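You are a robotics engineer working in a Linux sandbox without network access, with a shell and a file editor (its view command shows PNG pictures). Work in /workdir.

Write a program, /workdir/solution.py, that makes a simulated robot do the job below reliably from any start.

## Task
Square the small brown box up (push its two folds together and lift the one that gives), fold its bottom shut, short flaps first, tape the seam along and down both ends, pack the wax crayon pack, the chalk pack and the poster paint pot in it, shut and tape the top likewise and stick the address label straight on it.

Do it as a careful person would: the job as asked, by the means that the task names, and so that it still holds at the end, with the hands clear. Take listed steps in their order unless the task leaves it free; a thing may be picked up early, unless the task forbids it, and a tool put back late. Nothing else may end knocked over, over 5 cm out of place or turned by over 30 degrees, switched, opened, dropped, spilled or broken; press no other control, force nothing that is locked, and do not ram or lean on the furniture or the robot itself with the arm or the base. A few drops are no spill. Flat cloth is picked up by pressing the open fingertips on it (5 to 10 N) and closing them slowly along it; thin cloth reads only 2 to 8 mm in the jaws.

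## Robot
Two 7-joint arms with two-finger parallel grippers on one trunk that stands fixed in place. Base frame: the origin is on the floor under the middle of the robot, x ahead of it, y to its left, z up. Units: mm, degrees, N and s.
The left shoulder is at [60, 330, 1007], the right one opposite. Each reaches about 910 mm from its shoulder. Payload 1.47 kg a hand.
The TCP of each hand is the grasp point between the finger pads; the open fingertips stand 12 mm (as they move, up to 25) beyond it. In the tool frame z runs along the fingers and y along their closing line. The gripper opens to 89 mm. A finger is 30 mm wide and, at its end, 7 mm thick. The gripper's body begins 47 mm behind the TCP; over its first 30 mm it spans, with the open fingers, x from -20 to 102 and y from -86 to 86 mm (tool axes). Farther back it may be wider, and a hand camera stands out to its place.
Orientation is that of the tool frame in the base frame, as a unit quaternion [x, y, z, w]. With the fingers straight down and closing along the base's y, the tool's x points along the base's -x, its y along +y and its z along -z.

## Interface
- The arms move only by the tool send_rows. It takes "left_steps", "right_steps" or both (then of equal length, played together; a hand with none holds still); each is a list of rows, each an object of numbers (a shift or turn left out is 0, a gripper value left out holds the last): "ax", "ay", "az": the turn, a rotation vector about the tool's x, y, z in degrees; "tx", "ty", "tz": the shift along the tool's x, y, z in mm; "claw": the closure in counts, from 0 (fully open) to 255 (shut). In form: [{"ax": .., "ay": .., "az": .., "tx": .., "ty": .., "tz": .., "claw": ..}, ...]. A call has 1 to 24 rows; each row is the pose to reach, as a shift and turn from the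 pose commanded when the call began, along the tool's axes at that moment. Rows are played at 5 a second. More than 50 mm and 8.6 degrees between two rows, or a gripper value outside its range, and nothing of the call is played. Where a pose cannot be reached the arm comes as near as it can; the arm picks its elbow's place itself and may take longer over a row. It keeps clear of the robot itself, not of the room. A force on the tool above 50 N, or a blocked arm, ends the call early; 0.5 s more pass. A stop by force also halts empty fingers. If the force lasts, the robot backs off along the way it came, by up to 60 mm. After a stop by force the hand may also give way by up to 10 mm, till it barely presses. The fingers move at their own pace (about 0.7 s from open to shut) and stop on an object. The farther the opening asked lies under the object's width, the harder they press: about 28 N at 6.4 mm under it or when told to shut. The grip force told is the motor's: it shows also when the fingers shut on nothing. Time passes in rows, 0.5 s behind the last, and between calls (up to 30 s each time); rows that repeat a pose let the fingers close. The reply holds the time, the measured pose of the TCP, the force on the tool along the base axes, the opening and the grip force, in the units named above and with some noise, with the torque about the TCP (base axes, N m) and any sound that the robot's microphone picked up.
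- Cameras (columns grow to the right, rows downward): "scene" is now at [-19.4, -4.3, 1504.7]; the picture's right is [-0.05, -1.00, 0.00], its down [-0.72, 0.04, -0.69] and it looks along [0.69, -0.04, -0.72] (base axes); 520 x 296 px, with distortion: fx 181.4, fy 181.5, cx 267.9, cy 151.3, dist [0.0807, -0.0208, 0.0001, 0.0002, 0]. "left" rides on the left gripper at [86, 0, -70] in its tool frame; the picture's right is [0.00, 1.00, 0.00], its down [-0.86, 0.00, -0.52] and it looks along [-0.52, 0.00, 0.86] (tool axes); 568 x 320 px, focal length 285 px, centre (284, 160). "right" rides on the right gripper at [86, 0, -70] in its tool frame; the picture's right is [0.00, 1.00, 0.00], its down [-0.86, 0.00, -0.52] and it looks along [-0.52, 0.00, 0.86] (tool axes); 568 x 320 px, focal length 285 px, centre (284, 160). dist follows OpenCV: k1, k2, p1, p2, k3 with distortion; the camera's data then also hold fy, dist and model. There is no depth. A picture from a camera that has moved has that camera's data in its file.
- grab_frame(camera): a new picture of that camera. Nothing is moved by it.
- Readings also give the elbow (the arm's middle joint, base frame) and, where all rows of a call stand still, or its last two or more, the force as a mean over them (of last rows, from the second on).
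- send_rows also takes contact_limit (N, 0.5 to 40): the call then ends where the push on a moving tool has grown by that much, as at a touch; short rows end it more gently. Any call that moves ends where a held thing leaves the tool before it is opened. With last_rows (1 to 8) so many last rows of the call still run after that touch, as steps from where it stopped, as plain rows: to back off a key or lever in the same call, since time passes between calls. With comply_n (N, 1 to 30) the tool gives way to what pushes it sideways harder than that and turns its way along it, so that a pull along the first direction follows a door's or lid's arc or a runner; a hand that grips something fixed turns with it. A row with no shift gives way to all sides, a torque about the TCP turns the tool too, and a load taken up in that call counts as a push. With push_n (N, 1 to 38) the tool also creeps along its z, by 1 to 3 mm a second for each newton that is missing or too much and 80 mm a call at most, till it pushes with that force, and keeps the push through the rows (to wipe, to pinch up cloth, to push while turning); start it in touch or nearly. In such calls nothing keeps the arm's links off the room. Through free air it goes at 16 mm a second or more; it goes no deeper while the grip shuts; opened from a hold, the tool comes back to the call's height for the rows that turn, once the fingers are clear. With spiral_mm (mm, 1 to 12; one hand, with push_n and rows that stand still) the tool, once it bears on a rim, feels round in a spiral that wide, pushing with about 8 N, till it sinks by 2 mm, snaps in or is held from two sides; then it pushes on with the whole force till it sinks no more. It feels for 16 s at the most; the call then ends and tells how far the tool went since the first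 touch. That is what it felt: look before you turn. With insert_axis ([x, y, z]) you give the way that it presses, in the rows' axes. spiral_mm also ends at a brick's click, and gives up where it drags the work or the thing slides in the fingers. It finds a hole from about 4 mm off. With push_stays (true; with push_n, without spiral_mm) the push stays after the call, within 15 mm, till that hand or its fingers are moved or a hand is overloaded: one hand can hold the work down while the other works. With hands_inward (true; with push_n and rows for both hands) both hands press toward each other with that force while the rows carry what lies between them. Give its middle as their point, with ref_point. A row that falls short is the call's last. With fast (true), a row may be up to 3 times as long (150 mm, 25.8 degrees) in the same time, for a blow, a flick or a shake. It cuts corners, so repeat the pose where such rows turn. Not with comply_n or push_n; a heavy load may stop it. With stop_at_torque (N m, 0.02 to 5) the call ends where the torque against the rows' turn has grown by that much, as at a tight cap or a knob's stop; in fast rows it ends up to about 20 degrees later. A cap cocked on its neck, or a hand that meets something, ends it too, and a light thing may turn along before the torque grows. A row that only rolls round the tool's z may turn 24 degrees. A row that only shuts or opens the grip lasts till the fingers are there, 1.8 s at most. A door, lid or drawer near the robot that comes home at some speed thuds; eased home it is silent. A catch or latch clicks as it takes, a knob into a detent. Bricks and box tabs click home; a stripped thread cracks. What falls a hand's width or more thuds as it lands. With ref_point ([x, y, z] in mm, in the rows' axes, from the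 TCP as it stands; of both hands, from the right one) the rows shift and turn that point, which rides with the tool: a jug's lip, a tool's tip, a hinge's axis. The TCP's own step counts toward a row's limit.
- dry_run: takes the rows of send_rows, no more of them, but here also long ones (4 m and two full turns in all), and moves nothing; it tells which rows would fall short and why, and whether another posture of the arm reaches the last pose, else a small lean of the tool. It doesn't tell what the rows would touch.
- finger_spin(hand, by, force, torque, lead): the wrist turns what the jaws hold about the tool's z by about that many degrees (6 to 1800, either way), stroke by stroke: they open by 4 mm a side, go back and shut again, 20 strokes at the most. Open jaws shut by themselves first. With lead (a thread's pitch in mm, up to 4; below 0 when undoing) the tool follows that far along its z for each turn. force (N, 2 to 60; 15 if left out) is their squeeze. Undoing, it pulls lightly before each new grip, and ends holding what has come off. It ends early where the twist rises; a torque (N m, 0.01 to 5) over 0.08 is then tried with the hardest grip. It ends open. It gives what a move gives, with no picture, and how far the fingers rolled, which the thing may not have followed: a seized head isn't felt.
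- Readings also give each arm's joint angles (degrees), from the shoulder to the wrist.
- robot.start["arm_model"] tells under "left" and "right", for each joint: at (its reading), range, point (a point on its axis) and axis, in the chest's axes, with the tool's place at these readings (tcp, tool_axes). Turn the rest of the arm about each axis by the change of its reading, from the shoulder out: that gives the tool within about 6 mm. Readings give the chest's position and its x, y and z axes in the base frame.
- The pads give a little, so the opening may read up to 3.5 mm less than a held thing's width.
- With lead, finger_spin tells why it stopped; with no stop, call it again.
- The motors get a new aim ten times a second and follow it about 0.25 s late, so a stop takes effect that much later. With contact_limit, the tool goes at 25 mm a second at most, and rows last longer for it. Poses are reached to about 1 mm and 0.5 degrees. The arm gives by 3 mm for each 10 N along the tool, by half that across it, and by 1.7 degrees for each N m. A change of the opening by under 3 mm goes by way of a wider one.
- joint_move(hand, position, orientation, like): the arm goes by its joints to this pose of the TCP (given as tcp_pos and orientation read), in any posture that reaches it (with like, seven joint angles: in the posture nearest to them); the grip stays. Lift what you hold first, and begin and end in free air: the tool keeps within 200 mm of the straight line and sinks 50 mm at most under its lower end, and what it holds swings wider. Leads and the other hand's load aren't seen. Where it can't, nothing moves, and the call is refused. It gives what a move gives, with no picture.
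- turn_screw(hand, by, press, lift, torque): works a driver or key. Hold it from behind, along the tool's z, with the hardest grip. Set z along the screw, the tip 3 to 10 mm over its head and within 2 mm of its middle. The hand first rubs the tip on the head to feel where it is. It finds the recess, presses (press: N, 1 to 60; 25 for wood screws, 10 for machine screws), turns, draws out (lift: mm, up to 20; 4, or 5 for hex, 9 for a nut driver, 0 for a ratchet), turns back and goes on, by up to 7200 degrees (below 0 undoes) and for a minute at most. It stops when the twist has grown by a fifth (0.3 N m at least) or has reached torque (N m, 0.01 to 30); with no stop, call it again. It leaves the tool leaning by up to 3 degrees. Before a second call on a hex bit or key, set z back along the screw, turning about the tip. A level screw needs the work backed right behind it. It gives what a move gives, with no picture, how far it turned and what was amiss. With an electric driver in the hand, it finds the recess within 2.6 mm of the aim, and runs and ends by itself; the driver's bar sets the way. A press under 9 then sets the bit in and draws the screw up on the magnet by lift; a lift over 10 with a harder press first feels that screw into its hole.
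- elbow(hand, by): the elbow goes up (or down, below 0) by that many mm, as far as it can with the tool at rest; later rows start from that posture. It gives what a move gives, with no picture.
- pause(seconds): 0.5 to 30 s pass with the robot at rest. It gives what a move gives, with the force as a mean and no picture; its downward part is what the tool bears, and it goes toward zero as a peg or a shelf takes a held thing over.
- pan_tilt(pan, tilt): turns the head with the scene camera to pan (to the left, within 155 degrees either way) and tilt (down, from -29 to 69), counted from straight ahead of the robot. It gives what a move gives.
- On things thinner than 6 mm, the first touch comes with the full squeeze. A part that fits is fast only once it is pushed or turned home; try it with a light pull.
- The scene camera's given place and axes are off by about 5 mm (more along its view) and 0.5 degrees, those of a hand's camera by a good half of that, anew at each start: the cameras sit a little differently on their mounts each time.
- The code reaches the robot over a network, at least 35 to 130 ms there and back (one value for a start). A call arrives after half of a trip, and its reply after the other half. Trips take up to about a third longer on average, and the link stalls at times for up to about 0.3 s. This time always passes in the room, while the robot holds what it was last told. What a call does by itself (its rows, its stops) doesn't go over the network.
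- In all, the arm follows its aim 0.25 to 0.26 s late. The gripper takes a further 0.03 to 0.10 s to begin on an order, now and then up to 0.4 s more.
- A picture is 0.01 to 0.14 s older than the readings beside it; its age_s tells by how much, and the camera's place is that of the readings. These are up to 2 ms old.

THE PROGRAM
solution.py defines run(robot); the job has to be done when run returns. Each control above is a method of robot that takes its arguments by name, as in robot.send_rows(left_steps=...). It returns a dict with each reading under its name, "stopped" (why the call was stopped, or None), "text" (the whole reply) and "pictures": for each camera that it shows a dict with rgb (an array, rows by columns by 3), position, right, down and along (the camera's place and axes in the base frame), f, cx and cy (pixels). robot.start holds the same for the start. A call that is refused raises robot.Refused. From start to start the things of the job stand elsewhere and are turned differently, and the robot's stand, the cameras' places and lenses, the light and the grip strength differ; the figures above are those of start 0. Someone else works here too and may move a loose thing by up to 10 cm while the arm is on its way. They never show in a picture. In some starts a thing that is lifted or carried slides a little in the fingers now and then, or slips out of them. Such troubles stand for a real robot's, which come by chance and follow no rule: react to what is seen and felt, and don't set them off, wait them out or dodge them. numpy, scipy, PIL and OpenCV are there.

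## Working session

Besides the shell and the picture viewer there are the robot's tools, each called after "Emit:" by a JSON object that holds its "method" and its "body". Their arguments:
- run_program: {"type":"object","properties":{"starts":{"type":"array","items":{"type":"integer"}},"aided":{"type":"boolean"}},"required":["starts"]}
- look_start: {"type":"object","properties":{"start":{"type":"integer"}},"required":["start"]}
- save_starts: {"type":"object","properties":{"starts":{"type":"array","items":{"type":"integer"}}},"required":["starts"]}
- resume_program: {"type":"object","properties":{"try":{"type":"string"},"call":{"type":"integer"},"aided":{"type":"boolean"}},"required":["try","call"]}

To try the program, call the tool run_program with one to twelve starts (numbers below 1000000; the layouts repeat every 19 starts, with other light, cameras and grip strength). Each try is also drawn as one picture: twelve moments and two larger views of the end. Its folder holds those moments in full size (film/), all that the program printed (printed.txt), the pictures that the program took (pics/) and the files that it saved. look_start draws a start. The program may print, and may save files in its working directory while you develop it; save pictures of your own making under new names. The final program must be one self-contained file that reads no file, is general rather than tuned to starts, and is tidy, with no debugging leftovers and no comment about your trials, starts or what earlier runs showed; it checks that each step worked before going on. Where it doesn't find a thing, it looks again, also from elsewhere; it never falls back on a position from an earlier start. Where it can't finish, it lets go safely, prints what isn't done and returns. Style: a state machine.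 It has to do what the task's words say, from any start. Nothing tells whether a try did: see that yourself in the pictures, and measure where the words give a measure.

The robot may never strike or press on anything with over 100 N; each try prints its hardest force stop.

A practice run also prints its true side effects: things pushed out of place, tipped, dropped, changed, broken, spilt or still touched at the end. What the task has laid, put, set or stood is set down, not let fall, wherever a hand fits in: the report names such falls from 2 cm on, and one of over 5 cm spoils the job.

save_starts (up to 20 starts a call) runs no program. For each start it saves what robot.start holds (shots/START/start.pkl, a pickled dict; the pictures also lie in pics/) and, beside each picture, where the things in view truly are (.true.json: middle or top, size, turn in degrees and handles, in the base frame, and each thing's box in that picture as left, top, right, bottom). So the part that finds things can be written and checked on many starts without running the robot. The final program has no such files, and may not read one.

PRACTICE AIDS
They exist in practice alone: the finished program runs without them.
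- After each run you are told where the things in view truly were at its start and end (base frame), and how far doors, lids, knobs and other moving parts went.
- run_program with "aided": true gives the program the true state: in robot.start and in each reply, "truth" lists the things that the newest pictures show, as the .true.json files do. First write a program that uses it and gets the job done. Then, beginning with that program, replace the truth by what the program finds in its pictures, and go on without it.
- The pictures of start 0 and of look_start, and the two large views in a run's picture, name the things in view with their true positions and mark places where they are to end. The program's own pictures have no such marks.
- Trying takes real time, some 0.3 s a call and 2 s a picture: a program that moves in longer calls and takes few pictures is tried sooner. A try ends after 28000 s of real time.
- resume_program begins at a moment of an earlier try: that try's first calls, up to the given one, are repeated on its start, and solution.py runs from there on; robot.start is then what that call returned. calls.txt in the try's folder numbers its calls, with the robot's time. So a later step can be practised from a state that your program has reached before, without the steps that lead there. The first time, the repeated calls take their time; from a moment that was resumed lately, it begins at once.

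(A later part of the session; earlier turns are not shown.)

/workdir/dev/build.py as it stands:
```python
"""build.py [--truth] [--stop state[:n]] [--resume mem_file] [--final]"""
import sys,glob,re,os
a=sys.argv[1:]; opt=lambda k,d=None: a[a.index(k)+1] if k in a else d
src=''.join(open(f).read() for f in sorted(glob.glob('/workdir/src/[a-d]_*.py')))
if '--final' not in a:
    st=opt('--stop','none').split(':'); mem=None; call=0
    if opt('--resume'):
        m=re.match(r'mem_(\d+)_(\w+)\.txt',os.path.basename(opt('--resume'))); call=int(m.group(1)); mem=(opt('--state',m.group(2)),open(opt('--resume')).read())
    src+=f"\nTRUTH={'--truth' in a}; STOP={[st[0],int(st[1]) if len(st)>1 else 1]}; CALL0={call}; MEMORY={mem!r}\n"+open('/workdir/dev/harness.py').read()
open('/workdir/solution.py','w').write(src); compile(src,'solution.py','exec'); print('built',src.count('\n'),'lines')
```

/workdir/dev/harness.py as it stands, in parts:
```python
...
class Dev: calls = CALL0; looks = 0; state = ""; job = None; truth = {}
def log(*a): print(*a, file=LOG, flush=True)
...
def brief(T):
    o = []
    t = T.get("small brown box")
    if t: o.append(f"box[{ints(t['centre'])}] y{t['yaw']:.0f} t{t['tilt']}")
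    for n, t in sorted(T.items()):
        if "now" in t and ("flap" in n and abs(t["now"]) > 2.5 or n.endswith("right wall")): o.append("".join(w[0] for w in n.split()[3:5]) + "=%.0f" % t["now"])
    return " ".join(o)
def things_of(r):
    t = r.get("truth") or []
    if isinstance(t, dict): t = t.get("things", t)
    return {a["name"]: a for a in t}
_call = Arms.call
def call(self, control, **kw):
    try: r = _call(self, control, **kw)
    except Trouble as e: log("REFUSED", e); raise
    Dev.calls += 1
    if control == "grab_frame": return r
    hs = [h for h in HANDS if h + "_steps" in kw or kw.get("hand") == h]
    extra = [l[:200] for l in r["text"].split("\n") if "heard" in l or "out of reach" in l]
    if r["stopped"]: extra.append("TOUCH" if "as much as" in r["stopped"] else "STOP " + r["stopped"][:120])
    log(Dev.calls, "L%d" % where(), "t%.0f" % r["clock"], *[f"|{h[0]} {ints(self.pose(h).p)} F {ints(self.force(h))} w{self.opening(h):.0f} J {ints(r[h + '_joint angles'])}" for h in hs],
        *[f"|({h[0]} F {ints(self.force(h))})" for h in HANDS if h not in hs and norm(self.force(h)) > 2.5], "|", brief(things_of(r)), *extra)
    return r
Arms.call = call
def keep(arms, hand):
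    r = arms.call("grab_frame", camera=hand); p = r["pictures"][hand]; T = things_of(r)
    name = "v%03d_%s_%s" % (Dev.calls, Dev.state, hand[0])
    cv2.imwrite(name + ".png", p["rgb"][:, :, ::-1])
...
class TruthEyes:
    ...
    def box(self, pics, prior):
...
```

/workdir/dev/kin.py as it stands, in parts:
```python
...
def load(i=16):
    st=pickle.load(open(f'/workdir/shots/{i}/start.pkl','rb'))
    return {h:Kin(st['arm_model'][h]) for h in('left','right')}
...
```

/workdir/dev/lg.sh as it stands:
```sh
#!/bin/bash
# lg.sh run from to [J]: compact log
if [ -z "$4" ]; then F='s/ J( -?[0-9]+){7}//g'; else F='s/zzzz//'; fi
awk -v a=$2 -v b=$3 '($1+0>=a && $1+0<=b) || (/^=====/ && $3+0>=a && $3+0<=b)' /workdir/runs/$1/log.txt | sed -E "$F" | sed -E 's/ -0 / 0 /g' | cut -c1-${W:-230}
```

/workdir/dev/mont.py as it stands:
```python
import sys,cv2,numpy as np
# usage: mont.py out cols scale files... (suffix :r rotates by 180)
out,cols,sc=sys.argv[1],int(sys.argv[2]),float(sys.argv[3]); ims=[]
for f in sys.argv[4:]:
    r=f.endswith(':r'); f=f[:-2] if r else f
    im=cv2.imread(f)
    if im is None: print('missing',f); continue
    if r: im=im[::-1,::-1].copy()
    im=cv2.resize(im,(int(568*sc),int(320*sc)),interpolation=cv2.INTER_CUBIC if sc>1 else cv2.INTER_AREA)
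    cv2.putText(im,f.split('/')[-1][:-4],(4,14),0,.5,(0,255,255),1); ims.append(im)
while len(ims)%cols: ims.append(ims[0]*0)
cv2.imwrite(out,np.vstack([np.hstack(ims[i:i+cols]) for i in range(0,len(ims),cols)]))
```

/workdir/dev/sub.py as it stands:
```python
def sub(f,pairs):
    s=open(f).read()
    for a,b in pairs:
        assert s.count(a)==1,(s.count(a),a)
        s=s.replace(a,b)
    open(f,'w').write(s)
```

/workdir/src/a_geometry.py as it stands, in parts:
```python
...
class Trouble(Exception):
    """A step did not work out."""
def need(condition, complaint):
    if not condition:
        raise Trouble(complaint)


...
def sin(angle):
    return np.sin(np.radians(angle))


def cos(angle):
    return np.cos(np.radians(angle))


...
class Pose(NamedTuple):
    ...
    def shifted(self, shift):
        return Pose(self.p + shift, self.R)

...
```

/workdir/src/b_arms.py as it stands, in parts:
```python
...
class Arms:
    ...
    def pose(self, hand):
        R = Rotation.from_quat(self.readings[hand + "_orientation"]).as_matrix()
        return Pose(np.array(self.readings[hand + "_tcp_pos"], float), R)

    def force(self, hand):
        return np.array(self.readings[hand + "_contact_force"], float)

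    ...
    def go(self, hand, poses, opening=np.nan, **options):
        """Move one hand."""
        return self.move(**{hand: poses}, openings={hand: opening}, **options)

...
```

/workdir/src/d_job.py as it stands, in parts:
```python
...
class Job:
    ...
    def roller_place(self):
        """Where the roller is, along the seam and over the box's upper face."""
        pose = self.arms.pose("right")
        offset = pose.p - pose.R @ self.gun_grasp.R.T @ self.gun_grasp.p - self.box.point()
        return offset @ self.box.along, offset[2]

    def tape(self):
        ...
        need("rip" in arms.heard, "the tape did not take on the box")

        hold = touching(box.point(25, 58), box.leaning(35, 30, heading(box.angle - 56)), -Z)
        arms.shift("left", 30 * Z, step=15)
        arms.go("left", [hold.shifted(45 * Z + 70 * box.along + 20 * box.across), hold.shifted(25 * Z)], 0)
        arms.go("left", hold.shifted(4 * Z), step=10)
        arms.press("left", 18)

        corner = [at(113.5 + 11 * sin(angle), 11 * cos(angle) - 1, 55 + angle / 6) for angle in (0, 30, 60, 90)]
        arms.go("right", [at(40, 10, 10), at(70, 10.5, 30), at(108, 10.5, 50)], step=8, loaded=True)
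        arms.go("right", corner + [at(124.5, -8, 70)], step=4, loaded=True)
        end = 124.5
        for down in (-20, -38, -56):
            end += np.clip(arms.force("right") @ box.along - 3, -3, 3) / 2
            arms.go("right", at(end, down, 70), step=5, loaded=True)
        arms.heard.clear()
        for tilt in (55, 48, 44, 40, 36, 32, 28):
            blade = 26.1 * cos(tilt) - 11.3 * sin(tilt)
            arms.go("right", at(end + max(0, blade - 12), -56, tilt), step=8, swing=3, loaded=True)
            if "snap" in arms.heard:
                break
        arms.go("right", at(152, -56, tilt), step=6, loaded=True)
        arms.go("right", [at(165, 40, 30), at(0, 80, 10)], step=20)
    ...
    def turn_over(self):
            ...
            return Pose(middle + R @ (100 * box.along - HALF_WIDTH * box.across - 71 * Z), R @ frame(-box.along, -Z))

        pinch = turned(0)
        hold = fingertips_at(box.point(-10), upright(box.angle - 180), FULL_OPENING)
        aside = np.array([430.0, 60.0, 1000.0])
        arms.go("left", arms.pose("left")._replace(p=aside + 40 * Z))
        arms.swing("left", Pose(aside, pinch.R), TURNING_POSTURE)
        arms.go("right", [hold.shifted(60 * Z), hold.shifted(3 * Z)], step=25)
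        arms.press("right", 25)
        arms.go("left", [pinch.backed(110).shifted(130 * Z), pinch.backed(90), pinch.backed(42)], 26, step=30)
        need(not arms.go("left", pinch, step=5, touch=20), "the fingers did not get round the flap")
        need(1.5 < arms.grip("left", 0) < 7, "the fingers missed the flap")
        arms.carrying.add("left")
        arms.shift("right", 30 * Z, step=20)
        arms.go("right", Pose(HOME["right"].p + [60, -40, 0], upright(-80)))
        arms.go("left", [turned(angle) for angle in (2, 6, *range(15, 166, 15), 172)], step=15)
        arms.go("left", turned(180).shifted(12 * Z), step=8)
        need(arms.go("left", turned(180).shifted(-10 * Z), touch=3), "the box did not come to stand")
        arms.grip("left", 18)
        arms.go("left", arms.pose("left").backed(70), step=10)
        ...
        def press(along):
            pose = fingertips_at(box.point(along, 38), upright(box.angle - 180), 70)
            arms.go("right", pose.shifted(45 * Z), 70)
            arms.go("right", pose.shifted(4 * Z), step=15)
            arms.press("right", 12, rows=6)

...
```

```bash
cd /workdir && sed -i 's/cut -c1-/sed -E "s\/ L[0-9]+ t\/ t\/; s\/box\\[\/[\/; s\/ t90\/\/; s\/ \\| \/ \/" | cut -c1-/' dev/lg.sh && dev/lg.sh 039_start0 53 137 | grep -v LOOK
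```

```text
53 t148 |r 440 -560 1080 F 1 0 0 w40 [565 -282 858] y-34
===== fold_short_flaps 53
54 t152 |l 443 -114 1039 F 0 -1 0 w89 |r 562 -330 1122 F 0 -0 0 w89 [565 -282 858] y-34
57 t155 |l 448 -125 988 F 0 -0 -1 w0 |r 723 -298 1040 F 0 1 1 w0 [565 -282 858] y-34 rw=75
58 t157 |l 481 -148 966 F 0 1 0 w0 |r 748 -289 979 F -2 -1 0 w0 [565 -282 858] y-34 rw=75
59 t163 |l 550 -194 927 F -1 2 4 w0 |r 678 -244 932 F 0 -1 4 w0 [592 -300 858] y-29 lb=96 rb=89 rw=92
60 t165 |l 564 -175 927 F -2 -3 4 w0 |r 647 -288 933 F 1 3 5 w0 [580 -303 858] y-35 lb=96 rb=89 rw=92
61 t167 |r 605 -262 918 F 1 -1 3 w89 |(l F 0 0 3) [577 -300 858] y-35 lb=97 rb=90 rw=92
62 t169 |l 518 -141 968 F 0 0 -0 w0 |(r F 0 0 4) [577 -300 858] y-35 lb=91 rb=90 rw=92
63 t170 |r 604 -261 912 F 0 0 3 w89 [577 -300 858] y-35 lb=96 rb=96 rw=92
64 t172 |l 442 -110 1037 F 0 -0 -1 w89 |(r F -1 0 4) [577 -300 858] y-35 lb=96 rb=96 rw=92
===== fold_long_flaps 65
66 t174 |l 531 -78 992 F 0 0 1 w45 |(r F -1 0 4) [577 -300 858] y-35 lb=96 rb=96 rw=92
67 t175 |l 586 -117 965 F 0 0 -1 w45 |(r F 1 0 4) [577 -300 858] y-35 lb=96 rb=95 rw=92
68 t176 |l 586 -117 965 F 1 1 0 w4 |(r F 0 -1 4) [577 -300 858] y-35 lb=96 rb=96 rw=92
69 t179 |l 553 -164 924 F 3 1 2 w4 |(r F 0 -1 4) [576 -301 858] y-35 bb=75 lb=96 rb=96 rw=91
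70 t181 |r 598 -272 1020 F 0 -1 0 w89 |(l F 1 0 3) [574 -303 859] y-36 bb=74 ft=3 lb=91 rb=88 rw=92
71 t184 |r 574 -298 1043 F 0 0 -1 w44 |(l F 2 1 4) [574 -303 859] y-36 bb=74 ft=3 lb=91 rb=88 rw=92
72 t186 |r 573 -302 988 F 0 2 0 w44 |(l F 0 -0 4) [574 -303 859] y-36 bb=74 ft=3 lb=91 rb=88 rw=92
73 t190 |r 618 -239 955 F -2 -3 5 w44 |(l F 3 3 4) [578 -300 858] y-35 bb=74 fb=67 lb=91 rb=89 rw=92
74 t191 |l 554 -164 928 F 1 1 4 w10 |(r F -1 -3 6) [578 -300 858] y-34 bb=70 fb=67 lb=89 rb=89 rw=91
75 t194 |l 495 -148 931 F 0 1 0 w10 |(r F 0 -1 6) [579 -298 858] y-33 bb=69 fb=67 lb=89 rb=89 rw=92
76 t195 |r 621 -233 943 F -1 0 9 w45 [580 -297 858] y-33 bb=79 fb=80 lb=89 rb=89 rw=92
77 t198 |r 620 -234 942 F 0 -0 10 w45 [579 -297 858] y-33 bb=81 fb=82 lb=89 rb=89 rw=92
78 t201 |l 536 -179 962 F 0 0 0 w50 |(r F 0 0 9) [579 -298 858] y-33 bb=83 fb=86 lb=90 rb=90 rw=92
79 t202 |l 537 -176 940 F 0 0 0 w50 |(r F 0 0 9) [579 -298 858] y-33 bb=85 fb=88 lb=90 rb=90 rw=92
80 t204 |l 537 -176 935 F -5 5 20 w52 |(r F -1 -2 10) [579 -298 858] y-33 bb=90 fb=90 lb=90 rb=90 rw=92
81 t206 |r 620 -234 986 F 0 0 0 w44 |(l F -6 5 21) [579 -299 858] y-33 bb=90 fb=90 lb=90 rb=90 rw=92
82 t210 |r 552 -330 1121 F 0 0 0 w89 |(l F -5 4 20) [579 -299 858] y-33 bb=90 fb=90 lb=90 rb=90 rw=92
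===== take_gun 83
84 t216 |r 654 -536 999 F 0 1 1 w89 |(l F -6 4 21) [579 -299 858] y-33 bb=90 fb=90 lb=90 rb=90 rw=92
85 t218 |r 686 -566 974 F 1 0 -1 w89 |(l F -5 3 21) [579 -299 858] y-33 bb=90 fb=90 lb=90 rb=90
87 t220 |r 674 -565 870 F 0 -1 0 w89 |(l F -5 3 20) [579 -299 858] y-33 bb=90 fb=90 lb=90 rb=90 rw=92
89 t222 |r 675 -565 815 F 0 0 0 w44 |(l F -5 3 20) [579 -299 858] y-33 bb=90 fb=90 lb=90 rb=90 rw=92
90 t224 |r 675 -563 758 F 0 -0 0 w44 |(l F -5 3 20) [579 -299 858] y-33 bb=90 fb=90 lb=90 rb=90 rw=92
91 t226 |r 676 -563 759 F 0 0 2 w22 |(l F -4 3 20) [579 -299 858] y-33 bb=90 fb=90 lb=90 rb=90 rw=92
92 t228 |r 676 -565 829 F 1 0 -5 w22 |(l F -4 4 20) [579 -299 858] y-33 bb=90 fb=90 lb=90 rb=90 rw=92
93 t232 |r 600 -448 1040 F 0 -1 -4 w22 |(l F -6 4 19) [579 -299 858] y-33 bb=90 fb=90 lb=90 rb=90 rw=92
===== tape 93
94 t237 |r 759 -326 1121 F -1 0 -4 w22 |(l F -4 3 19) [579 -299 858] y-33 bb=90 fb=90 lb=90 rb=90 rw=92
95 t240 |r 804 -355 1020 F 0 0 -4 w22 |(l F -4 3 19) [579 -299 858] y-33 bb=90 fb=90 lb=90 rb=90 rw=92
96 t241 |r 788 -345 1019 F 0 0 -4 w22 |(l F -4 3 20) [579 -299 858] y-33 bb=90 fb=90 lb=90 rb=90 rw=92 TOUCH
97 t247 |r 751 -321 1100 F 0 0 -4 w22 |(l F -4 2 20) [579 -299 858] y-33 bb=90 fb=90 lb=90 rb=90 rw=92 heard: rip, rip
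98 t248 |r 741 -313 1103 F 0 0 -5 w22 |(l F -4 4 19) [579 -299 858] y-33 bb=90 fb=90 lb=90 rb=90 rw=92
99 t249 |r 740 -313 1094 F 1 0 -2 w22 |(l F -4 3 20) [579 -299 858] y-33 bb=90 fb=90 lb=90 rb=90 rw=92 TOUCH
100 t253 |r 659 -261 1094 F 1 0 5 w22 |(l F -2 1 19) [579 -299 858] y-33 bb=90 fb=90 lb=90 rb=90 rw=92 heard: rip, rip, rip
101 t255 |l 538 -177 947 F -1 0 -0 w50 |(r F 0 0 -3) [580 -299 858] y-33 bb=90 fb=90 lb=90 rb=90 rw=92 STOP stopped in row 2 (left hand): the held thing left the tool; the commanded pose is now the measured one
102 t256 |l 538 -178 965 F 0 -0 0 w50 |(r F 0 0 -4) [580 -299 858] y-33 bb=90 fb=90 lb=90 rb=90 rw=92
103 t259 |l 622 -153 961 F 1 0 0 w0 |(r F 0 0 -3) [580 -299 858] y-33 bb=90 fb=90 lb=90 rb=90 rw=92
104 t260 |l 625 -156 941 F 1 0 1 w0 |(r F 0 0 -3) [580 -299 858] y-33 bb=90 fb=90 lb=90 rb=90 rw=92
105 t262 |l 625 -156 932 F -5 5 18 w0 |(r F -1 0 -4) [580 -299 858] y-33 bb=90 fb=90 lb=90 rb=90 rw=92
106 t268 |r 504 -160 1090 F 0 1 -2 w22 |(l F -4 3 17) [580 -299 858] y-33 bb=90 fb=90 lb=90 rb=90 rw=92 heard: rip, rip
107 t271 |r 434 -116 1063 F 0 -1 -4 w22 |(l F -5 2 17) [580 -299 858] y-33 bb=90 fb=90 lb=90 rb=90 rw=92 heard: rip
108 t277 |r 385 -83 1006 F 0 -1 -4 w22 |(l F -4 3 18) [580 -299 858] y-33 bb=90 fb=90 lb=90 rb=90 rw=92
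109 t278 |r 385 -82 1000 F -1 1 -3 w22 |(l F -4 2 18) [580 -299 858] y-33 bb=90 fb=90 lb=90 rb=90 rw=92
110 t279 |r 385 -83 987 F -2 2 -4 w22 |(l F -3 2 18) [580 -299 858] y-33 bb=90 fb=90 lb=90 rb=90 rw=92
111 t281 |r 385 -83 969 F -3 2 -4 w22 |(l F -3 1 16) [580 -299 858] y-33 bb=90 fb=90 lb=90 rb=90 rw=92
112 t282 |r 386 -83 951 F -1 1 -4 w22 |(l F -3 2 17) [580 -299 858] y-33 bb=90 fb=90 lb=90 rb=90 rw=92
113 t284 |r 411 -98 988 F -1 1 -4 w22 |(l F -3 2 16) [580 -299 858] y-33 bb=90 fb=90 lb=90 rb=90 rw=92
114 t285 |r 424 -107 1002 F -1 0 -4 w22 |(l F -3 3 17) [580 -299 858] y-33 bb=90 fb=90 lb=90 rb=90 rw=92
115 t286 |r 433 -113 1009 F -1 2 -4 w22 |(l F -4 1 17) [580 -299 858] y-33 bb=90 fb=90 lb=90 rb=90 rw=92
116 t287 |r 440 -118 1015 F -3 1 -5 w22 |(l F -3 1 16) [580 -299 858] y-33 bb=90 fb=90 lb=90 rb=90 rw=92 heard: snap
117 t289 |r 417 -104 1016 F -1 1 -4 w22 |(l F -3 2 18) [580 -299 858] y-33 bb=90 fb=90 lb=90 rb=90 rw=92
118 t293 |r 621 -234 1170 F 0 0 -4 w22 |(l F -2 1 17) [580 -299 858] y-33 bb=90 fb=90 lb=90 rb=90 rw=92
===== put_gun_back 118
119 t294 |l 631 -148 954 F 0 -1 1 w0 |(r F 1 0 -4) [581 -295 858] y-33 bb=90 fb=90 lb=90 rb=90 rw=92
120 t299 |r 599 -452 1037 F 0 -0 -4 w22 [581 -295 858] y-33 bb=90 fb=90 lb=90 rb=90 rw=92
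121 t303 |r 676 -565 828 F 1 -1 -5 w22 [581 -295 858] y-33 bb=90 fb=90 lb=90 rb=90 rw=92
122 t305 |r 678 -564 770 F -1 0 -4 w22 [581 -295 858] y-33 bb=90 fb=90 lb=90 rb=90 rw=92
123 t306 |r 678 -564 760 F 0 1 -3 w22 [581 -295 858] y-33 bb=90 fb=90 lb=90 rb=90 rw=92 TOUCH
124 t307 |r 679 -564 760 F 0 0 0 w44 [581 -295 858] y-33 bb=90 fb=90 lb=90 rb=90 rw=92
125 t311 |r 582 -473 1051 F 1 0 -1 w44 [581 -295 858] y-33 bb=90 fb=90 lb=90 rb=90 rw=92
126 t315 |l 436 -113 1038 F 0 0 0 w89 |r 557 -327 1121 F 0 0 0 w89 [581 -295 858] y-33 bb=90 fb=90 lb=90 rb=90 rw=92
===== turn_over 128
129 t317 |l 430 59 1041 F 1 0 -0 w89 [581 -295 858] y-33 bb=90 fb=90 lb=90 rb=90 rw=92
130 t321 |l 430 59 1000 F 0 -1 0 w89 [581 -295 858] y-33 bb=90 fb=90 lb=90 rb=90 rw=92
131 t324 |r 630 -236 926 F 1 1 1 w89 [581 -295 858] y-33 bb=90 fb=90 lb=90 rb=90 rw=92
132 t326 |r 632 -232 922 F -4 0 24 w89 [583 -292 858] y-33 bb=90 fb=90 ft=-3 lb=90 rb=90 rw=92
133 t330 |l 460 -216 749 F 0 1 0 w26 |(r F -4 1 24) [583 -292 858] y-33 bb=90 fb=90 ft=-3 lb=90 rb=90 rw=92
134 t333 |l 494 -236 750 F -5 5 0 w28 |(r F 5 -6 24) [598 -306 858] y-29 bb=90 fb=90 lb=90 rb=90 rw=92
135 t334 |l 485 -244 751 F -14 -1 0 w0 |(r F 8 -3 23) [600 -304 858] y-28 bb=90 fb=90 lb=90 rb=90 rw=92
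```

```bash
cd /workdir && python dev/mont.py m.png 2 1 runs/039_start0/v136*.png runs/039_start0/v137*.png runs/039_start0/v127*.png runs/039_start0/v128*.png; grep -ln "flip\|pinch" dev/e2*.py dev/e1[5-9].py; grep -n "pinch" runs/0[23]*_start16/printed.txt | cut -c1-200 | tail
```

```text
dev/e22.py
dev/e24.py
dev/e15.py
dev/e16.py
runs/020_start16/printed.txt:4:pinch t166 |l 596 -120 958 F 1 0 0 w4 |r 620 -266 910 F 0 -0 2 w89 | box[599, -302, 858] y-31 t90 lb=99 rb=98 rw=88
runs/020_start16/printed.txt:20:pinch t190 |l 502 -257 959 F -0 -0 0 w4 |r 561 -501 1017 F 1 0 -0 w89 | box[591, -286, 858] y-18 t90 bb=41 lb=83 rb=88 rw=88
runs/021_start16/printed.txt:3:pinch t166 |l 596 -121 959 F -0 -0 0 w3 | box[599, -302, 858] y-31 t90 lb=99 rb=98 rw=87
runs/021_start16/printed.txt:9:pinch t186 |l 518 -251 961 F 0 -0 0 w4 | box[600, -300, 859] y-31 t90 bb=35 lb=82 rb=88 rw=87
runs/028_start16/printed.txt:16:pinch t328 |l 497 -251 769 F -1 -1 -1 w0 | box[614, -309, 858] y-26 t90 bb=90 fb=90 lb=90 lt=2 rb=90 rw=90
runs/029_start16/printed.txt:12:pinch t330 |l 506 -246 749 F -1 4 -0 w4 | box[595, -301, 858] y-32 t90 bb=90 fb=90 lb=90 lt=35 rb=90 rw=90
runs/032_start16/printed.txt:6:pinch t324 |l 711 42 814 F 5 -2 4 w0 | box[617, -158, 888] y8 t179 bb=90 fb=90 lb=90 rw=90
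runs/033_start16/printed.txt:11:pinch t320 |l 647 90 953 F -5 0 7 w0 | box[677, 32, 948] y-43 t145 bb=90 fb=90 lb=90 lw=90
runs/035_start16/printed.txt:6:pinch t342 |l 714 41 815 F -3 2 6 w0 | box[615, -313, 858] y-43 t90 bb=90 fb=90 lw=90
```

View /workdir/m.png

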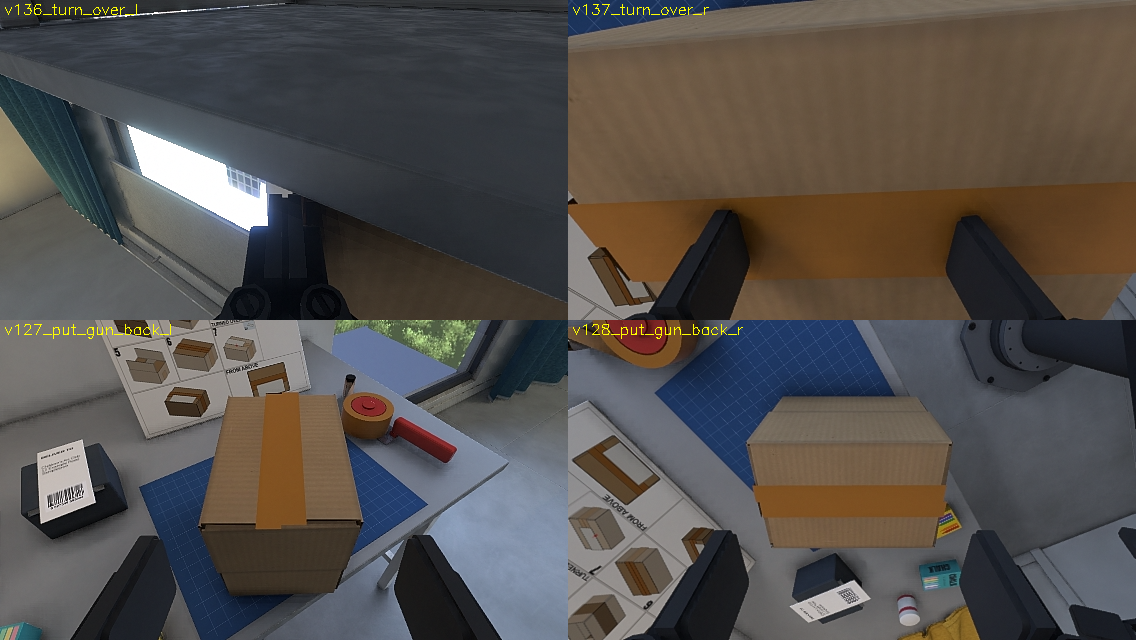

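```bash
cd /workdir && python -c "
import cv2
a=cv2.imread('runs/039_start0/v127_put_gun_back_l.png')[170:290,180:380]
cv2.imwrite('m.png',cv2.resize(a,None,fx=4,fy=4,interpolation=cv2.INTER_CUBIC))"; grep -l snap runs/0[23]*_start16/printed.txt; grep -n -B22 -A6 "heard.*snap\|snap" runs/027_start16/printed.txt | cut -c1-150 | head -60
```

```text
runs/025_start16/printed.txt
runs/026_start16/printed.txt
runs/027_start16/printed.txt
runs/030_start16/printed.txt
1-start t280.0 s126.1 n-1.4 z-52.3 F 3.6 0.6 -4.1 w 22.1 box[594, -301, 858 []
2-tilt55 t282.0 s125.5 n-0.3 z-52.7 F 3.1 -0.4 -3.2 w 22.1 box[594, -301, 858 []
3-tilt48 t283.2 s125.4 n-1.4 z-53.0 F 1.4 0.0 -4.3 w 22.1 box[594, -301, 858 []
4-tilt44 t284.3 s125.2 n0.4 z-52.4 F 2.3 0.2 -4.9 w 22.1 box[594, -301, 858 []
5:tilt40 t285.4 s125.9 n-0.2 z-52.6 F 2.7 0.1 -4.6 w 22.1 box[594, -301, 858 ['heard: snap']
6-away t287.7 s168.5 n-0.5 z41.7 F 0.3 -0.3 -4.6 w 22.1 box[594, -301, 858 []
7-away t290.4 s-1.8 n0.5 z83.1 F 0.1 -0.4 -3.7 w 22.1 box[594, -301, 858 []
```

View /workdir/m.png

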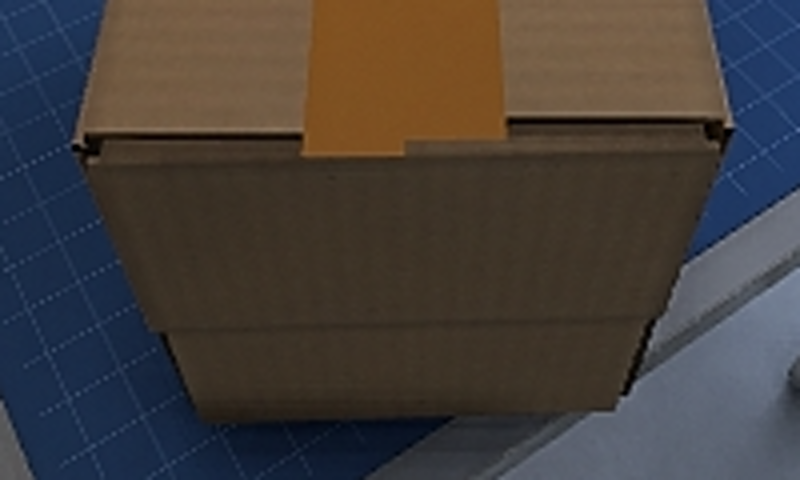

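```bash
cd /workdir && cut -c1-150 runs/030_start16/printed.txt | head -50; ls runs/030_start16 runs/027_start16 | tr '\n' ' '; grep -l "tilt4\|'tilt" dev/e*.py
```

```text
SHORT left ['left hand out of reach, approached as far as the arm can: row 3 (row 3: joint 2, 5 at its end (1 is at the shoulder); short by 43.0 mm an
Traceback (most recent call last):
  File "solution.py", line 191, in run
    C,L,N=upframe(b); RH=frame(-Z,x=-L); P=C+15*L
          ~~~~~~~^^^
  File "solution.py", line 185, in upframe
    b.snap('scene'); t=things(b.last)['small brown box inside']; L=az(t['yaw']+180)
                       ~~~~~~~~~~~~~~^^^^^^^^^^^^^^^^^^^^^^^^^^
KeyError: 'small brown box inside'
runs/027_start16: calls.txt film film.png l1.pkl l1.png pics printed.txt solution.py  runs/030_start16: calls.txt film film.png pics printed.txt solution.py dev/e19.py
dev/e20.py
dev/e21.py
dev/e23.py
dev/e24.py
dev/e25.py
dev/explore_lib.py
```

```bash
cd /workdir && cut -c1-130 runs/026_start16/printed.txt | head -44; sed -n '/^def run/,$p' runs/026_start16/solution.py | cut -c1-200;  sed -n '/^def run/,$p' runs/027_start16/solution.py | cut -c1-200; ls runs/026_start16 | tr '\n' ' '
```

```text
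top t259.3 s38.3 n1.0 z12.5 F -0.6 0.1 4.0 w 22.0 box[593, -301, 858 ['heard: rip, rip']
top t262.4 s67.7 n-0.1 z12.1 F -0.5 -0.8 0.4 w 22.0 box[593, -301, 858 ['heard: rip']
top t265.6 s106.3 n-0.6 z11.7 F -0.1 -0.0 -1.1 w 22.0 box[593, -301, 858 ['heard: rip, rip']
corner t267.4 s113.2 n-0.9 z10.2 F 1.7 -0.0 -0.6 w 22.0 box[593, -301, 858 []
corner t269.3 s117.7 n-0.9 z8.0 F 1.0 -0.4 -3.4 w 22.0 box[594, -301, 858 []
corner t271.1 s122.4 n-1.3 z2.9 F 0.2 -0.6 -4.0 w 22.0 box[594, -301, 858 []
corner t272.9 s125.4 n0.7 z-3.1 F 2.6 1.2 -2.7 w 22.0 box[594, -301, 858 ['heard: rip']
in t273.9 s125.6 n-0.3 z-10.7 F 1.5 -0.4 -4.3 w 22.0 box[594, -301, 858 []
push t275.4 s125.5 n-0.1 z-10.3 F 2.2 0.0 -4.4 w 22.0 box[594, -301, 858 []
down t277.0 s125.4 n0.9 z-30.1 F 3.3 -0.3 -3.9 w 22.0 box[594, -301, 858 []
push t278.5 s125.4 n0.9 z-30.1 F 3.2 0.0 -3.9 w 22.0 box[594, -301, 858 []
down t280.1 s125.1 n-0.3 z-52.8 F 1.9 0.1 -5.2 w 22.0 box[594, -301, 858 ['heard: rip']
push t281.5 s124.9 n0.2 z-54.2 F 4.8 0.1 -4.1 w 22.0 box[594, -301, 858 []
down t283.2 s124.3 n0.1 z-75.4 F 5.4 0.5 -3.6 w 22.0 box[595, -301, 858 []
ease t284.0 s124.2 n0.0 z-75.5 F 3.8 0.1 -3.4 w 22.0 box[595, -301, 858 []
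tilt55 t286.0 s123.9 n-0.6 z-76.2 F 4.6 0.6 -4.7 w 22.0 box[595, -301, 858 []
tilt50 t287.1 s123.5 n-0.4 z-75.7 F 4.3 0.3 -4.7 w 22.0 box[595, -301, 858 []
tilt45 t288.1 s123.1 n0.1 z-74.4 F 3.0 1.2 -4.5 w 22.0 box[595, -301, 858 []
tilt40 t289.1 s127.4 n2.0 z-73.1 F 9.4 -0.6 -0.5 w 22.0 box[596, -301, 858 []
tilt35 t290.2 s132.0 n3.3 z-71.8 F 14.4 -1.6 4.0 w 22.0 box[598, -301, 858 []
tilt30 t291.3 s135.7 n4.6 z-69.9 F 17.4 -1.9 9.4 w 22.1 box[600, -301, 858 []
away t292.8 s145.5 n-0.9 z-73.3 F -0.2 -0.5 -4.2 w 21.8 box[600, -302, 858 []
away t295.0 s167.0 n-1.1 z43.9 F -0.1 -0.4 -3.9 w 21.8 box[600, -302, 858 ['heard: snap']
away t297.8 s-1.7 n-1.9 z84.5 F -0.2 0.4 -4.2 w 21.8 box[599, -302, 858 []
SHORT left ['left hand out of reach, approached as far as the arm can: row 3 (row 3: the arm is stretched; short by 7.0 mm and 0.0
def run(robot):
    b=Bot(robot); C,L,N=boxframe(b); a=np.degrees(np.arctan2(N[1],N[0])); C[2]=911
    G=lambda s,z,th:gp(C+s*L+z*Z,a,th)
    def show(tag):
        p,R=b.meas('right'); c=p-GU*R[:,0]+33*R[:,1]; f=b.force('right')
        print(tag,'t%.1f'%b.last['clock'],'s%.1f n%.1f z%.1f'%((c-C)@L,(c-C)@N,(c-C)[2]),'F %.1f %.1f %.1f'%(f@L,f@N,f[2]),'w',b.last['right_gripper_width'],bs(b.last)[:18],snd(b))
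        return (c-C)@L
    b.go(right=G(40,10,10),step=8); show('top')
    for s,z,th in((70,11,30),(108,10.5,50)):
        b.go(right=G(s,z,th),step=8); show('top')
    for t in(0,30,60,90):
        r=np.radians(t); b.go(right=G(113.5+11*np.sin(r),11*np.cos(r)-1,55+t/90*15),step=4); show('corner')
    b.go(right=G(124.5,-8,70),step=4); s=show('in')
    for z,n in((-30,2),(-52,3.5),(-76,5)):
        push(b,'right',n,-L,rows=4); s=show('push')
        b.go(right=G(s,z,70),step=5); s=show('down')
    b.go(right=G(s+2,-76,70),step=5); s=show('ease')
    for th in(55,50,45,40,35,30):
        b.go(right=G(s+max(0,(42-th)*.4),-76,th),step=8,turn=3); show('tilt%d'%th)
        if 'snap' in b.last['text']: break
    b.go(right=G(150,-76,th),step=6); show('away')
    b.go(right=G(170,40,30),step=15); show('away')
    b.go(right=G(0,80,10),step=25); show('away')
    p,R=b.cmd['left']; b.go(left=(p+60*Z+50*N,R),step=15)
    b.go(left=cam_pose(C+290*L+120*N+100*Z,C+100*L-30*Z,rot(Z,-30)@-N),claw={'left':0}); b.snap('left','l1')
def run(robot):
    b=Bot(robot); C,L,N=boxframe(b); a=np.degrees(np.arctan2(N[1],N[0])); C[2]=911
    G=lambda s,z,th:gp(C+s*L+z*Z,a,th)
    def show(tag):
        p,R=b.meas('right'); c=p-GU*R[:,0]+33*R[:,1]; f=b.force('right')
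        print(tag,'t%.1f'%b.last['clock'],'s%.1f n%.1f z%.1f'%((c-C)@L,(c-C)@N,(c-C)[2]),'F %.1f %.1f %.1f'%(f@L,f@N,f[2]),'w',b.last['right_gripper_width'],bs(b.last)[:18],snd(b))
        return (c-C)@L
    s=show('start'); z=-53
    for th in(55,48,44,40,36,32,28):
        t=np.radians(th); bl=-11.3*np.sin(t)+26.1*np.cos(t)
        b.go(right=G(s+max(0,bl-12)-.5,z,th),step=8,turn=3); show('tilt%d'%th)
        if 'snap' in b.last['text']: break
    if 'snap' not in b.last['text']:
        for dz in(10,20,30):
            b.go(right=G(s+bl-12,z-dz,40),step=5); show('down')
        for d in range(15,150,15):
            b.go(right=G(s+bl-12+d,z-30,40),step=8); show('away')
            if 'snap' in b.last['text']: break
    b.go(right=G(170,40,30),step=15); show('away')
    b.go(right=G(0,80,10),step=25); show('away')
    p,R=b.cmd['left']; b.go(left=(p+90*Z+50*N+100*L,R),step=15)
    b.go(left=cam_pose(C+320*L+60*N+140*Z,C+100*L-30*Z,rot(Z,-15)@-N),claw={'left':0}); b.snap('left','l1')
calls.txt film film.png l1.pkl l1.png pics printed.txt solution.py 
```

View /workdir/runs/027_start16/l1.png

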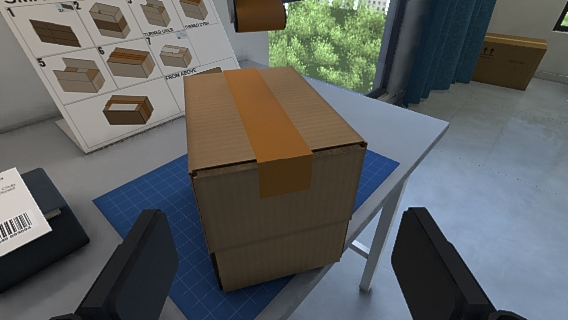

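```bash
cd /workdir && python - <<'E'
import sys; sys.path.insert(0,'dev')
from sub import sub
sub('dev/build.py',[("CALL0={call};","CALL0={call}; PEEK={opt('--peek','').split(':')};"),
("+open('/workdir/dev/harness.py').read()","+open('/workdir/dev/harness.py').read()+(open(opt('--extra')).read() if opt('--extra') else '')")])
sub('dev/harness.py',[("""brief(things_of(r)), *extra)
""","""brief(things_of(r)), *extra)
    if Dev.state == "tape" and Dev.job.gun_grasp: log("      roller s%.1f h%.1f" % Dev.job.roller_place(), "F %.1f %.1f" % (self.force("right") @ Dev.job.box.along, self.force("right")[2]))
    if PEEK[0] == Dev.state and Dev.calls >= int(PEEK[2]):
        for h in PEEK[1].split(","):
            cv2.imwrite("p%03d_%s.png" % (Dev.calls, h), _call(self, "grab_frame", camera=h)["pictures"][h]["rgb"][:, :, ::-1]); Dev.calls += 1
""")])
E
python dev/build.py --truth --resume runs/039_start0/mem_093_tape.txt --stop turn_over --peek tape:right:105
```

```text
built 1167 lines
```

Emit:
{"method": "resume_program", "body": {"try": "runs/039_start0", "call": 93, "aided": true}}

```text
start 0: the program ran to its end; ended at 240 s after 5 calls; force stops 0; side effects: parcel gun is still touched; picture: runs/040_start0/film.png
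truly, at the start (base frame, mm): small brown box middle [693.0, -188.0, 734.0], turned -94.0 degrees; wax crayon pack middle [578.0, 16.0, 741.0], turned -89.0 degrees; small brown box inside top [649.0, -185.0, 810.0], turned -94.0 degrees; chalk pack middle [627.0, 155.0, 748.0], turned 70.0 degrees; poster paint pot middle [742.0, 216.0, 758.0], turned -159.0 degrees; address label middle [848.0, 35.0, 805.0], turned -92.0 degrees; small brown box front bottom flap middle [605.0, -181.0, 734.0], turned to 0.0 degrees (shut 90.0, open 0.0); small brown box left bottom flap middle [611.0, -147.0, 740.0], turned to 0.0 degrees (shut 90.0, open 0.0); small brown box back bottom flap middle [593.0, -331.0, 743.0], turned to 0.0 degrees (shut 90.0, open 0.0); small brown box right bottom flap middle [594.0, -366.0, 736.0], turned to -0.0 degrees (shut 90.0, open 0.0); small brown box left wall middle [696.0, -153.0, 740.0], turned to 2.0 degrees (shut 90.0, open 0.0); small brown box back wall middle [682.0, -338.0, 743.0], turned to 178.0 degrees (shut 90.0, open 0.0); small brown box left top flap middle [781.0, -160.0, 740.0], turned to 0.0 degrees (shut 90.0, open 0.0); small brown box front top flap middle [782.0, -195.0, 734.0], turned to 0.0 degrees (shut 90.0, open 0.0); small brown box back top flap middle [770.0, -345.0, 743.0], turned to 0.0 degrees (shut 90.0, open 0.0)
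truly, at the end (base frame, mm): small brown box middle [723.0, -207.0, 734.0], turned -88.0 degrees; wax crayon pack middle [578.0, 16.0, 741.0], turned -89.0 degrees; small brown box inside top [678.0, -208.0, 810.0], turned -88.0 degrees; address label middle [848.0, 35.0, 805.0], turned -92.0 degrees; red tape gun middle [781.0, -339.0, 980.0], turned 147.0 degrees; small brown box left bottom flap middle [636.0, -161.0, 778.0], turned to 0.0 degrees (shut 90.0, open 0.0); small brown box front bottom flap middle [634.0, -210.0, 734.0], turned to 0.3 degrees (shut 90.0, open 0.0); small brown box back bottom flap middle [638.0, -335.0, 821.0], turned to -1.1 degrees (shut 90.0, open 0.0); small brown box back top flap middle [816.0, -329.0, 820.0], turned to 0.0 degrees (shut 90.0, open 0.0); small brown box back wall middle [727.0, -332.0, 820.0], turned to 146.7 degrees (shut 90.0, open 0.0); small brown box left wall middle [721.0, -159.0, 778.0], turned to 33.3 degrees (shut 90.0, open 0.0); small brown box right bottom flap middle [644.0, -383.0, 775.0], turned to -0.0 degrees (shut 90.0, open 0.0); small brown box left top flap middle [806.0, -156.0, 778.0], turned to 0.0 degrees (shut 90.0, open 0.0); box leaflet middle [1044.0, -317.0, 863.0], turned -94.0 degrees; label feeder middle [849.0, 35.0, 767.0], turned -92.0 degrees
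truly, parts that move: small brown box front bottom flap turns from 90 (shut) to 0 (open) degrees: 0 at the start, 0 to 0.3 on the way, 0.3 at the end; small brown box left bottom flap turns from 90 (shut) to 0 (open) degrees: 0 at the start, 0 to 0 on the way, 0 at the end; small brown box back bottom flap turns from 90 (shut) to 0 (open) degrees: 0 at the start, -1.1 to 0 on the way, -1.1 at the end; small brown box right bottom flap turns from 90 (shut) to 0 (open) degrees: -0 at the start, -0 to -0 on the way, -0 at the end; small brown box left wall turns from 90 (shut) to 0 (open) degrees: 2 at the start, 2 to 83.7 on the way, 33.3 at the end; small brown box back wall turns from 90 (shut) to 0 (open) degrees: 178 at the start, 96.4 to 178 on the way, 146.7 at the end; small brown box left top flap turns from 90 (shut) to 0 (open) degrees: 0 at the start, 0 to 0 on the way, 0 at the end; small brown box front top flap turns from 90 (shut) to 0 (open) degrees: 0 at the start, 0 to 1 on the way, 1 at the end
FAIL tape call 96 [775] Trouble('the roller did not meet the box')
```

```bash
cd /workdir && cut -c1-170 runs/029_start16/printed.txt | head -16; sed -n '/^def run/,$p' runs/029_start16/solution.py | cut -c1-220 | head -30; grep -n -A22 "^def flip" dev/explore_lib.py | cut -c1-200
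```

```text
SHORT left ['left hand out of reach, approached as far as the arm can: row 1 (row 1: joint 4 at its end (1 is at the shoulder); short by 17.0 mm and 0.0 degrees)']
[-30  34   6  61  37 110  14]
gun down t307 |r 671 -574 760 F -1 0 -3 w22 | box[590, -301, 858] y-32 t90 bb=90 fb=90 lw=90 rb=90
   gun [([705.0, -551.0, 759.0], 10.0, 0, [[616.0, -584.0, 759.0]])] T [-0.16, -0.03, 0.01] []
   gun [([706.0, -551.0, 759.0], 10.0, 0, [[616.0, -584.0, 759.0]])] T [-0.02, 0.02, -0.01] []
 t310 |l 653 -158 961 F 0 1 -0 w0 |r 672 -572 961 F 0 -0 0 w40 | box[590, -301, 858] y-32 t90 bb=90 fb=90 lb=90 lw=90 rb=90
hold t318 |l 652 -158 962 F 0 0 -0 w0 |r 643 -238 922 F -7 3 25 w89 | box[592, -298, 858] y-32 t90 bb=90 bt=2 fb=90 ft=-2 lb=90 lw=90 rb=90
[ -6  90  69 124 167  88 -73]
near t326 |l 470 -225 751 F -0 -0 0 w26 | box[593, -298, 858] y-32 t90 bb=90 fb=90 ft=-2 lb=90 rb=90 rw=90
in t328 |l 486 -237 751 F -4 4 2 w26 | box[595, -300, 858] y-32 t90 bb=90 fb=90 ft=-2 lb=90 lt=16 rb=90 rw=90
in t329 |l 502 -248 750 F -5 3 -0 w26 | box[595, -300, 858] y-32 t90 bb=90 fb=90 ft=-2 lb=90 lt=35 rb=90 rw=90
pinch t330 |l 506 -246 749 F -1 4 -0 w4 | box[595, -301, 858] y-32 t90 bb=90 fb=90 lb=90 lt=35 rb=90 rw=90
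30 t336 |l 493 -268 831 F 1 -0 -1 w4 | box[612, -277, 925] y-32 t120 bb=90 fb=90 lb=90 lt=35 lw=90 rb=90
[  3 103  76 100 162  74 -49] [-0.06, 0.13, 0.01]
90 t339 |l 510 -243 942 F 0 -0 -1 w4 | box[656, -206, 942] y-32 t180 fb=90 lt=35 rb=90 rw=90
[ -5 106  90 109 166  71  -6] [-0.02, 0.13, 0.03]
def run(robot):
    b=Bot(robot); up(b,'left',40)
    b.go(left=(np.array([450,50,1050.]),b.cmd['left'][1]))
    putgun(b,[854,-575.3,759],10)
    C,L,N=boxframe(b); C[2]=0; rep(b)
    def flip(t,back=0):
        M=rot(L,t); c=C+Z*(732+90+45*max(0,np.sin(np.radians(t)))**.5)
        return c+M@((100+back)*L-76.75*N-71*Z), M@frame(-L,x=-Z)
    RH=frame(-Z,x=-N)
    b.go(right=(C+Z*1020-10*L,RH),claw={'right':0}); b.go(right=(C+Z*927-10*L,RH)); push(b,'right',25,-Z,push_stays=True,rows=8); rep(b,'hold')
    p,R=flip(0,90)
    jmove(b,'left',p+100*Z,R,[100,105,-60,76,77,-33,-156]); print(J(b,'left'))
    b.go(left=(p,R),claw={'left':claw_of(26)}); b.snap('left','l0')
    b.go(left=flip(0,42),step=20); rep(b,'near','l')
    b.go(left=flip(0,20),step=5); rep(b,'in','l')
    b.go(left=flip(0,0),step=5); rep(b,'in','l')
    b.grip(left=255); rep(b,'pinch','l')
    up(b,'right',30); b.go(right=(np.array([560,-520,1050.]),RH))
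    for ts in((2,6,15,30),(45,60,75,90),(105,120,135,150),(165,172)):
        dual(b,[dict(left=flip(t)) for t in ts],step=15); b.snap('scene'); rep(b,ts[-1],'l'); print(J(b,'left'),b.last['left_torque'])
    p,R=flip(180); b.go(left=(p+12*Z,R),step=8); b.go(left=(p-10*Z,R),step=5,contact_limit=3); rep(b,'down','l')
    b.grip(left=claw_of(18)); rep(b,'open','l'); p=b.cmd['left'][0]
    b.go(left=(p+70*L,R),step=10); rep(b,'off','l'); b.go(left=(p+120*L+100*Z,R))
    b.go(right=cam_pose(C+1180*Z,C+700*Z,-Y),claw={'right':0}); b.snap('right','r0'); rep(b)
    for n,t in things(b.last).items():
        if n in('small brown box','small brown box inside'): print(t)
```

```bash
cd /workdir && python -c "
import pickle
for f in ['v127_put_gun_back_l','v136_turn_over_l','v137_turn_over_r']:
    d=pickle.load(open('runs/039_start0/'+f+'.pkl','rb'))
    print(f)
    for n,t in d['truth'].items():
        if 'top flap' in n or 'tape' in n or n=='small brown box' or 'wall' in n: print(' ',n[-16:],{k:v for k,v in t.items() if k in('centre','size','now','pivot','yaw')})
"; dev/lg.sh 040_start0 94 96 | head -3
```

```text
v127_put_gun_back_l
  small brown box {'centre': [581.0, -295.0, 858.0], 'size': [220.0, 101.0, 4.0], 'yaw': -33.0}
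  wn box left wall {'centre': [527.0, -169.0, 858.0], 'pivot': [567.0, -105.0, 858.0], 'now': 91.6}
  ox left top flap {'centre': [527.0, -169.0, 774.0], 'pivot': [527.0, -169.0, 812.0], 'now': -0.0}
  wn box back wall {'centre': [661.0, -164.0, 858.0], 'pivot': [752.0, -225.0, 858.0], 'now': 88.4}
  x front top flap {'centre': [581.0, -295.0, 770.0], 'pivot': [581.0, -295.0, 808.0], 'now': 0.1}
v136_turn_over_l
  small brown box {'centre': [600.0, -304.0, 858.0], 'size': [220.0, 101.0, 4.0], 'yaw': -28.0}
  ox left top flap {'centre': [537.0, -183.0, 773.0], 'pivot': [536.0, -183.0, 812.0], 'now': 1.4}
  wn box back wall {'centre': [669.0, -167.0, 858.0], 'pivot': [765.0, -221.0, 858.0], 'now': 88.4}
  n box right wall {'centre': [733.0, -289.0, 858.0], 'pivot': [698.0, -355.0, 858.0], 'now': 91.6}
  x front top flap {'centre': [600.0, -304.0, 770.0], 'pivot': [600.0, -304.0, 808.0], 'now': 0.7}
  wn box left wall {'centre': [536.0, -182.0, 858.0], 'pivot': [572.0, -116.0, 858.0], 'now': 91.6}
  red tape gun {'centre': [710.0, -544.0, 759.0], 'size': [307.0, 125.0, 58.0], 'yaw': 6.0}
v137_turn_over_r
  small brown box {'centre': [600.0, -304.0, 858.0], 'size': [220.0, 101.0, 4.0], 'yaw': -28.0}
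  ox left top flap {'centre': [537.0, -183.0, 773.0], 'pivot': [536.0, -183.0, 812.0], 'now': 1.4}
  wn box back wall {'centre': [669.0, -167.0, 858.0], 'pivot': [765.0, -221.0, 858.0], 'now': 88.4}
  n box right wall {'centre': [733.0, -289.0, 858.0], 'pivot': [698.0, -355.0, 858.0], 'now': 91.6}
  x front top flap {'centre': [600.0, -304.0, 770.0], 'pivot': [600.0, -304.0, 808.0], 'now': 0.7}
  wn box left wall {'centre': [536.0, -182.0, 858.0], 'pivot': [572.0, -116.0, 858.0], 'now': 91.6}
  red tape gun {'centre': [710.0, -544.0, 759.0], 'size': [307.0, 125.0, 58.0], 'yaw': 6.0}
94 t235 |r 758 -326 1122 F 0 0 -3 w22 [723 -207 734] y-88 t0
95 t237 |r 804 -355 1020 F 0 0 -4 w22 [723 -207 734] y-88 t0
96 t239 |r 774 -335 1019 F 1 -1 -3 w22 [723 -207 734] y-88 t0
```

```bash
cd /workdir && python - <<'E'
import sys; sys.path.insert(0,'dev')
from sub import sub
sub('src/d_job.py',[
("""        corner = [at(113.5 + 11 * sin(angle), 11 * cos(angle) - 1, 55 + angle / 6) for angle in (0, 30, 60, 90)]
        arms.go("right", [at(40, 10, 10), at(70, 10.5, 30), at(108, 10.5, 50)], step=8, loaded=True)
        arms.go("right", corner + [at(124.5, -8, 70)], step=4, loaded=True)
        end = 124.5
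        for down in (-20, -38, -56):
            end += np.clip(arms.force("right") @ box.along - 3, -3, 3) / 2
""","""        for along, up, tilt in ((40, 9.5, 10), (70, 9, 30), (90, 8.5, 40), (108, 8, 50), (117, 5, 58), (121.5, 0, 64), (123.5, -8, 70)):
            arms.go("right", at(along, up, tilt), step=6, loaded=True)
        end = 123.5
        for down in (-20, -38, -56):
            end += np.clip(arms.force("right") @ box.along - 5, -3, 3) / 2
"""),
("""        arms.press("right", 25)
""","""        free = arms.pose("right")
        arms.press("right", 22)
        drag = (arms.pose("right").p - free.p) @ box.across
        arms.go("right", arms.aim["right"].shifted(-1.2 * drag * box.across), loaded=True)
"""),
("""        need(not arms.go("left", pinch, step=5, touch=20), "the fingers did not get round the flap")
""","""        for sway in (2, -2, 4, -4, 0):
            if not arms.go("left", pinch, step=5, touch=9):
                break
            steady = arms.aim["right"]          # swaying the box frees the short flap, which has to give way
            arms.go("right", [steady.shifted(sway * box.across), steady], step=1, loaded=True)
        else:
            raise Trouble("the fingers did not get round the flap")
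"""),
])
sub('dev/harness.py',[("""if "now" in t and ("flap" in n and abs(t["now"]) > 2.5 or""","""if "now" in t and ("flap" in n and abs(t["now"]) > (0.5 if Dev.state == "turn_over" else 2.5) and not (Dev.state in ("take_gun", "tape", "put_gun_back", "turn_over") and abs(t["now"] - 90) < 1.5) or""")])
E
python dev/build.py --truth --peek tape:right:104 --stop fetch
```

```text
built 1175 lines
```

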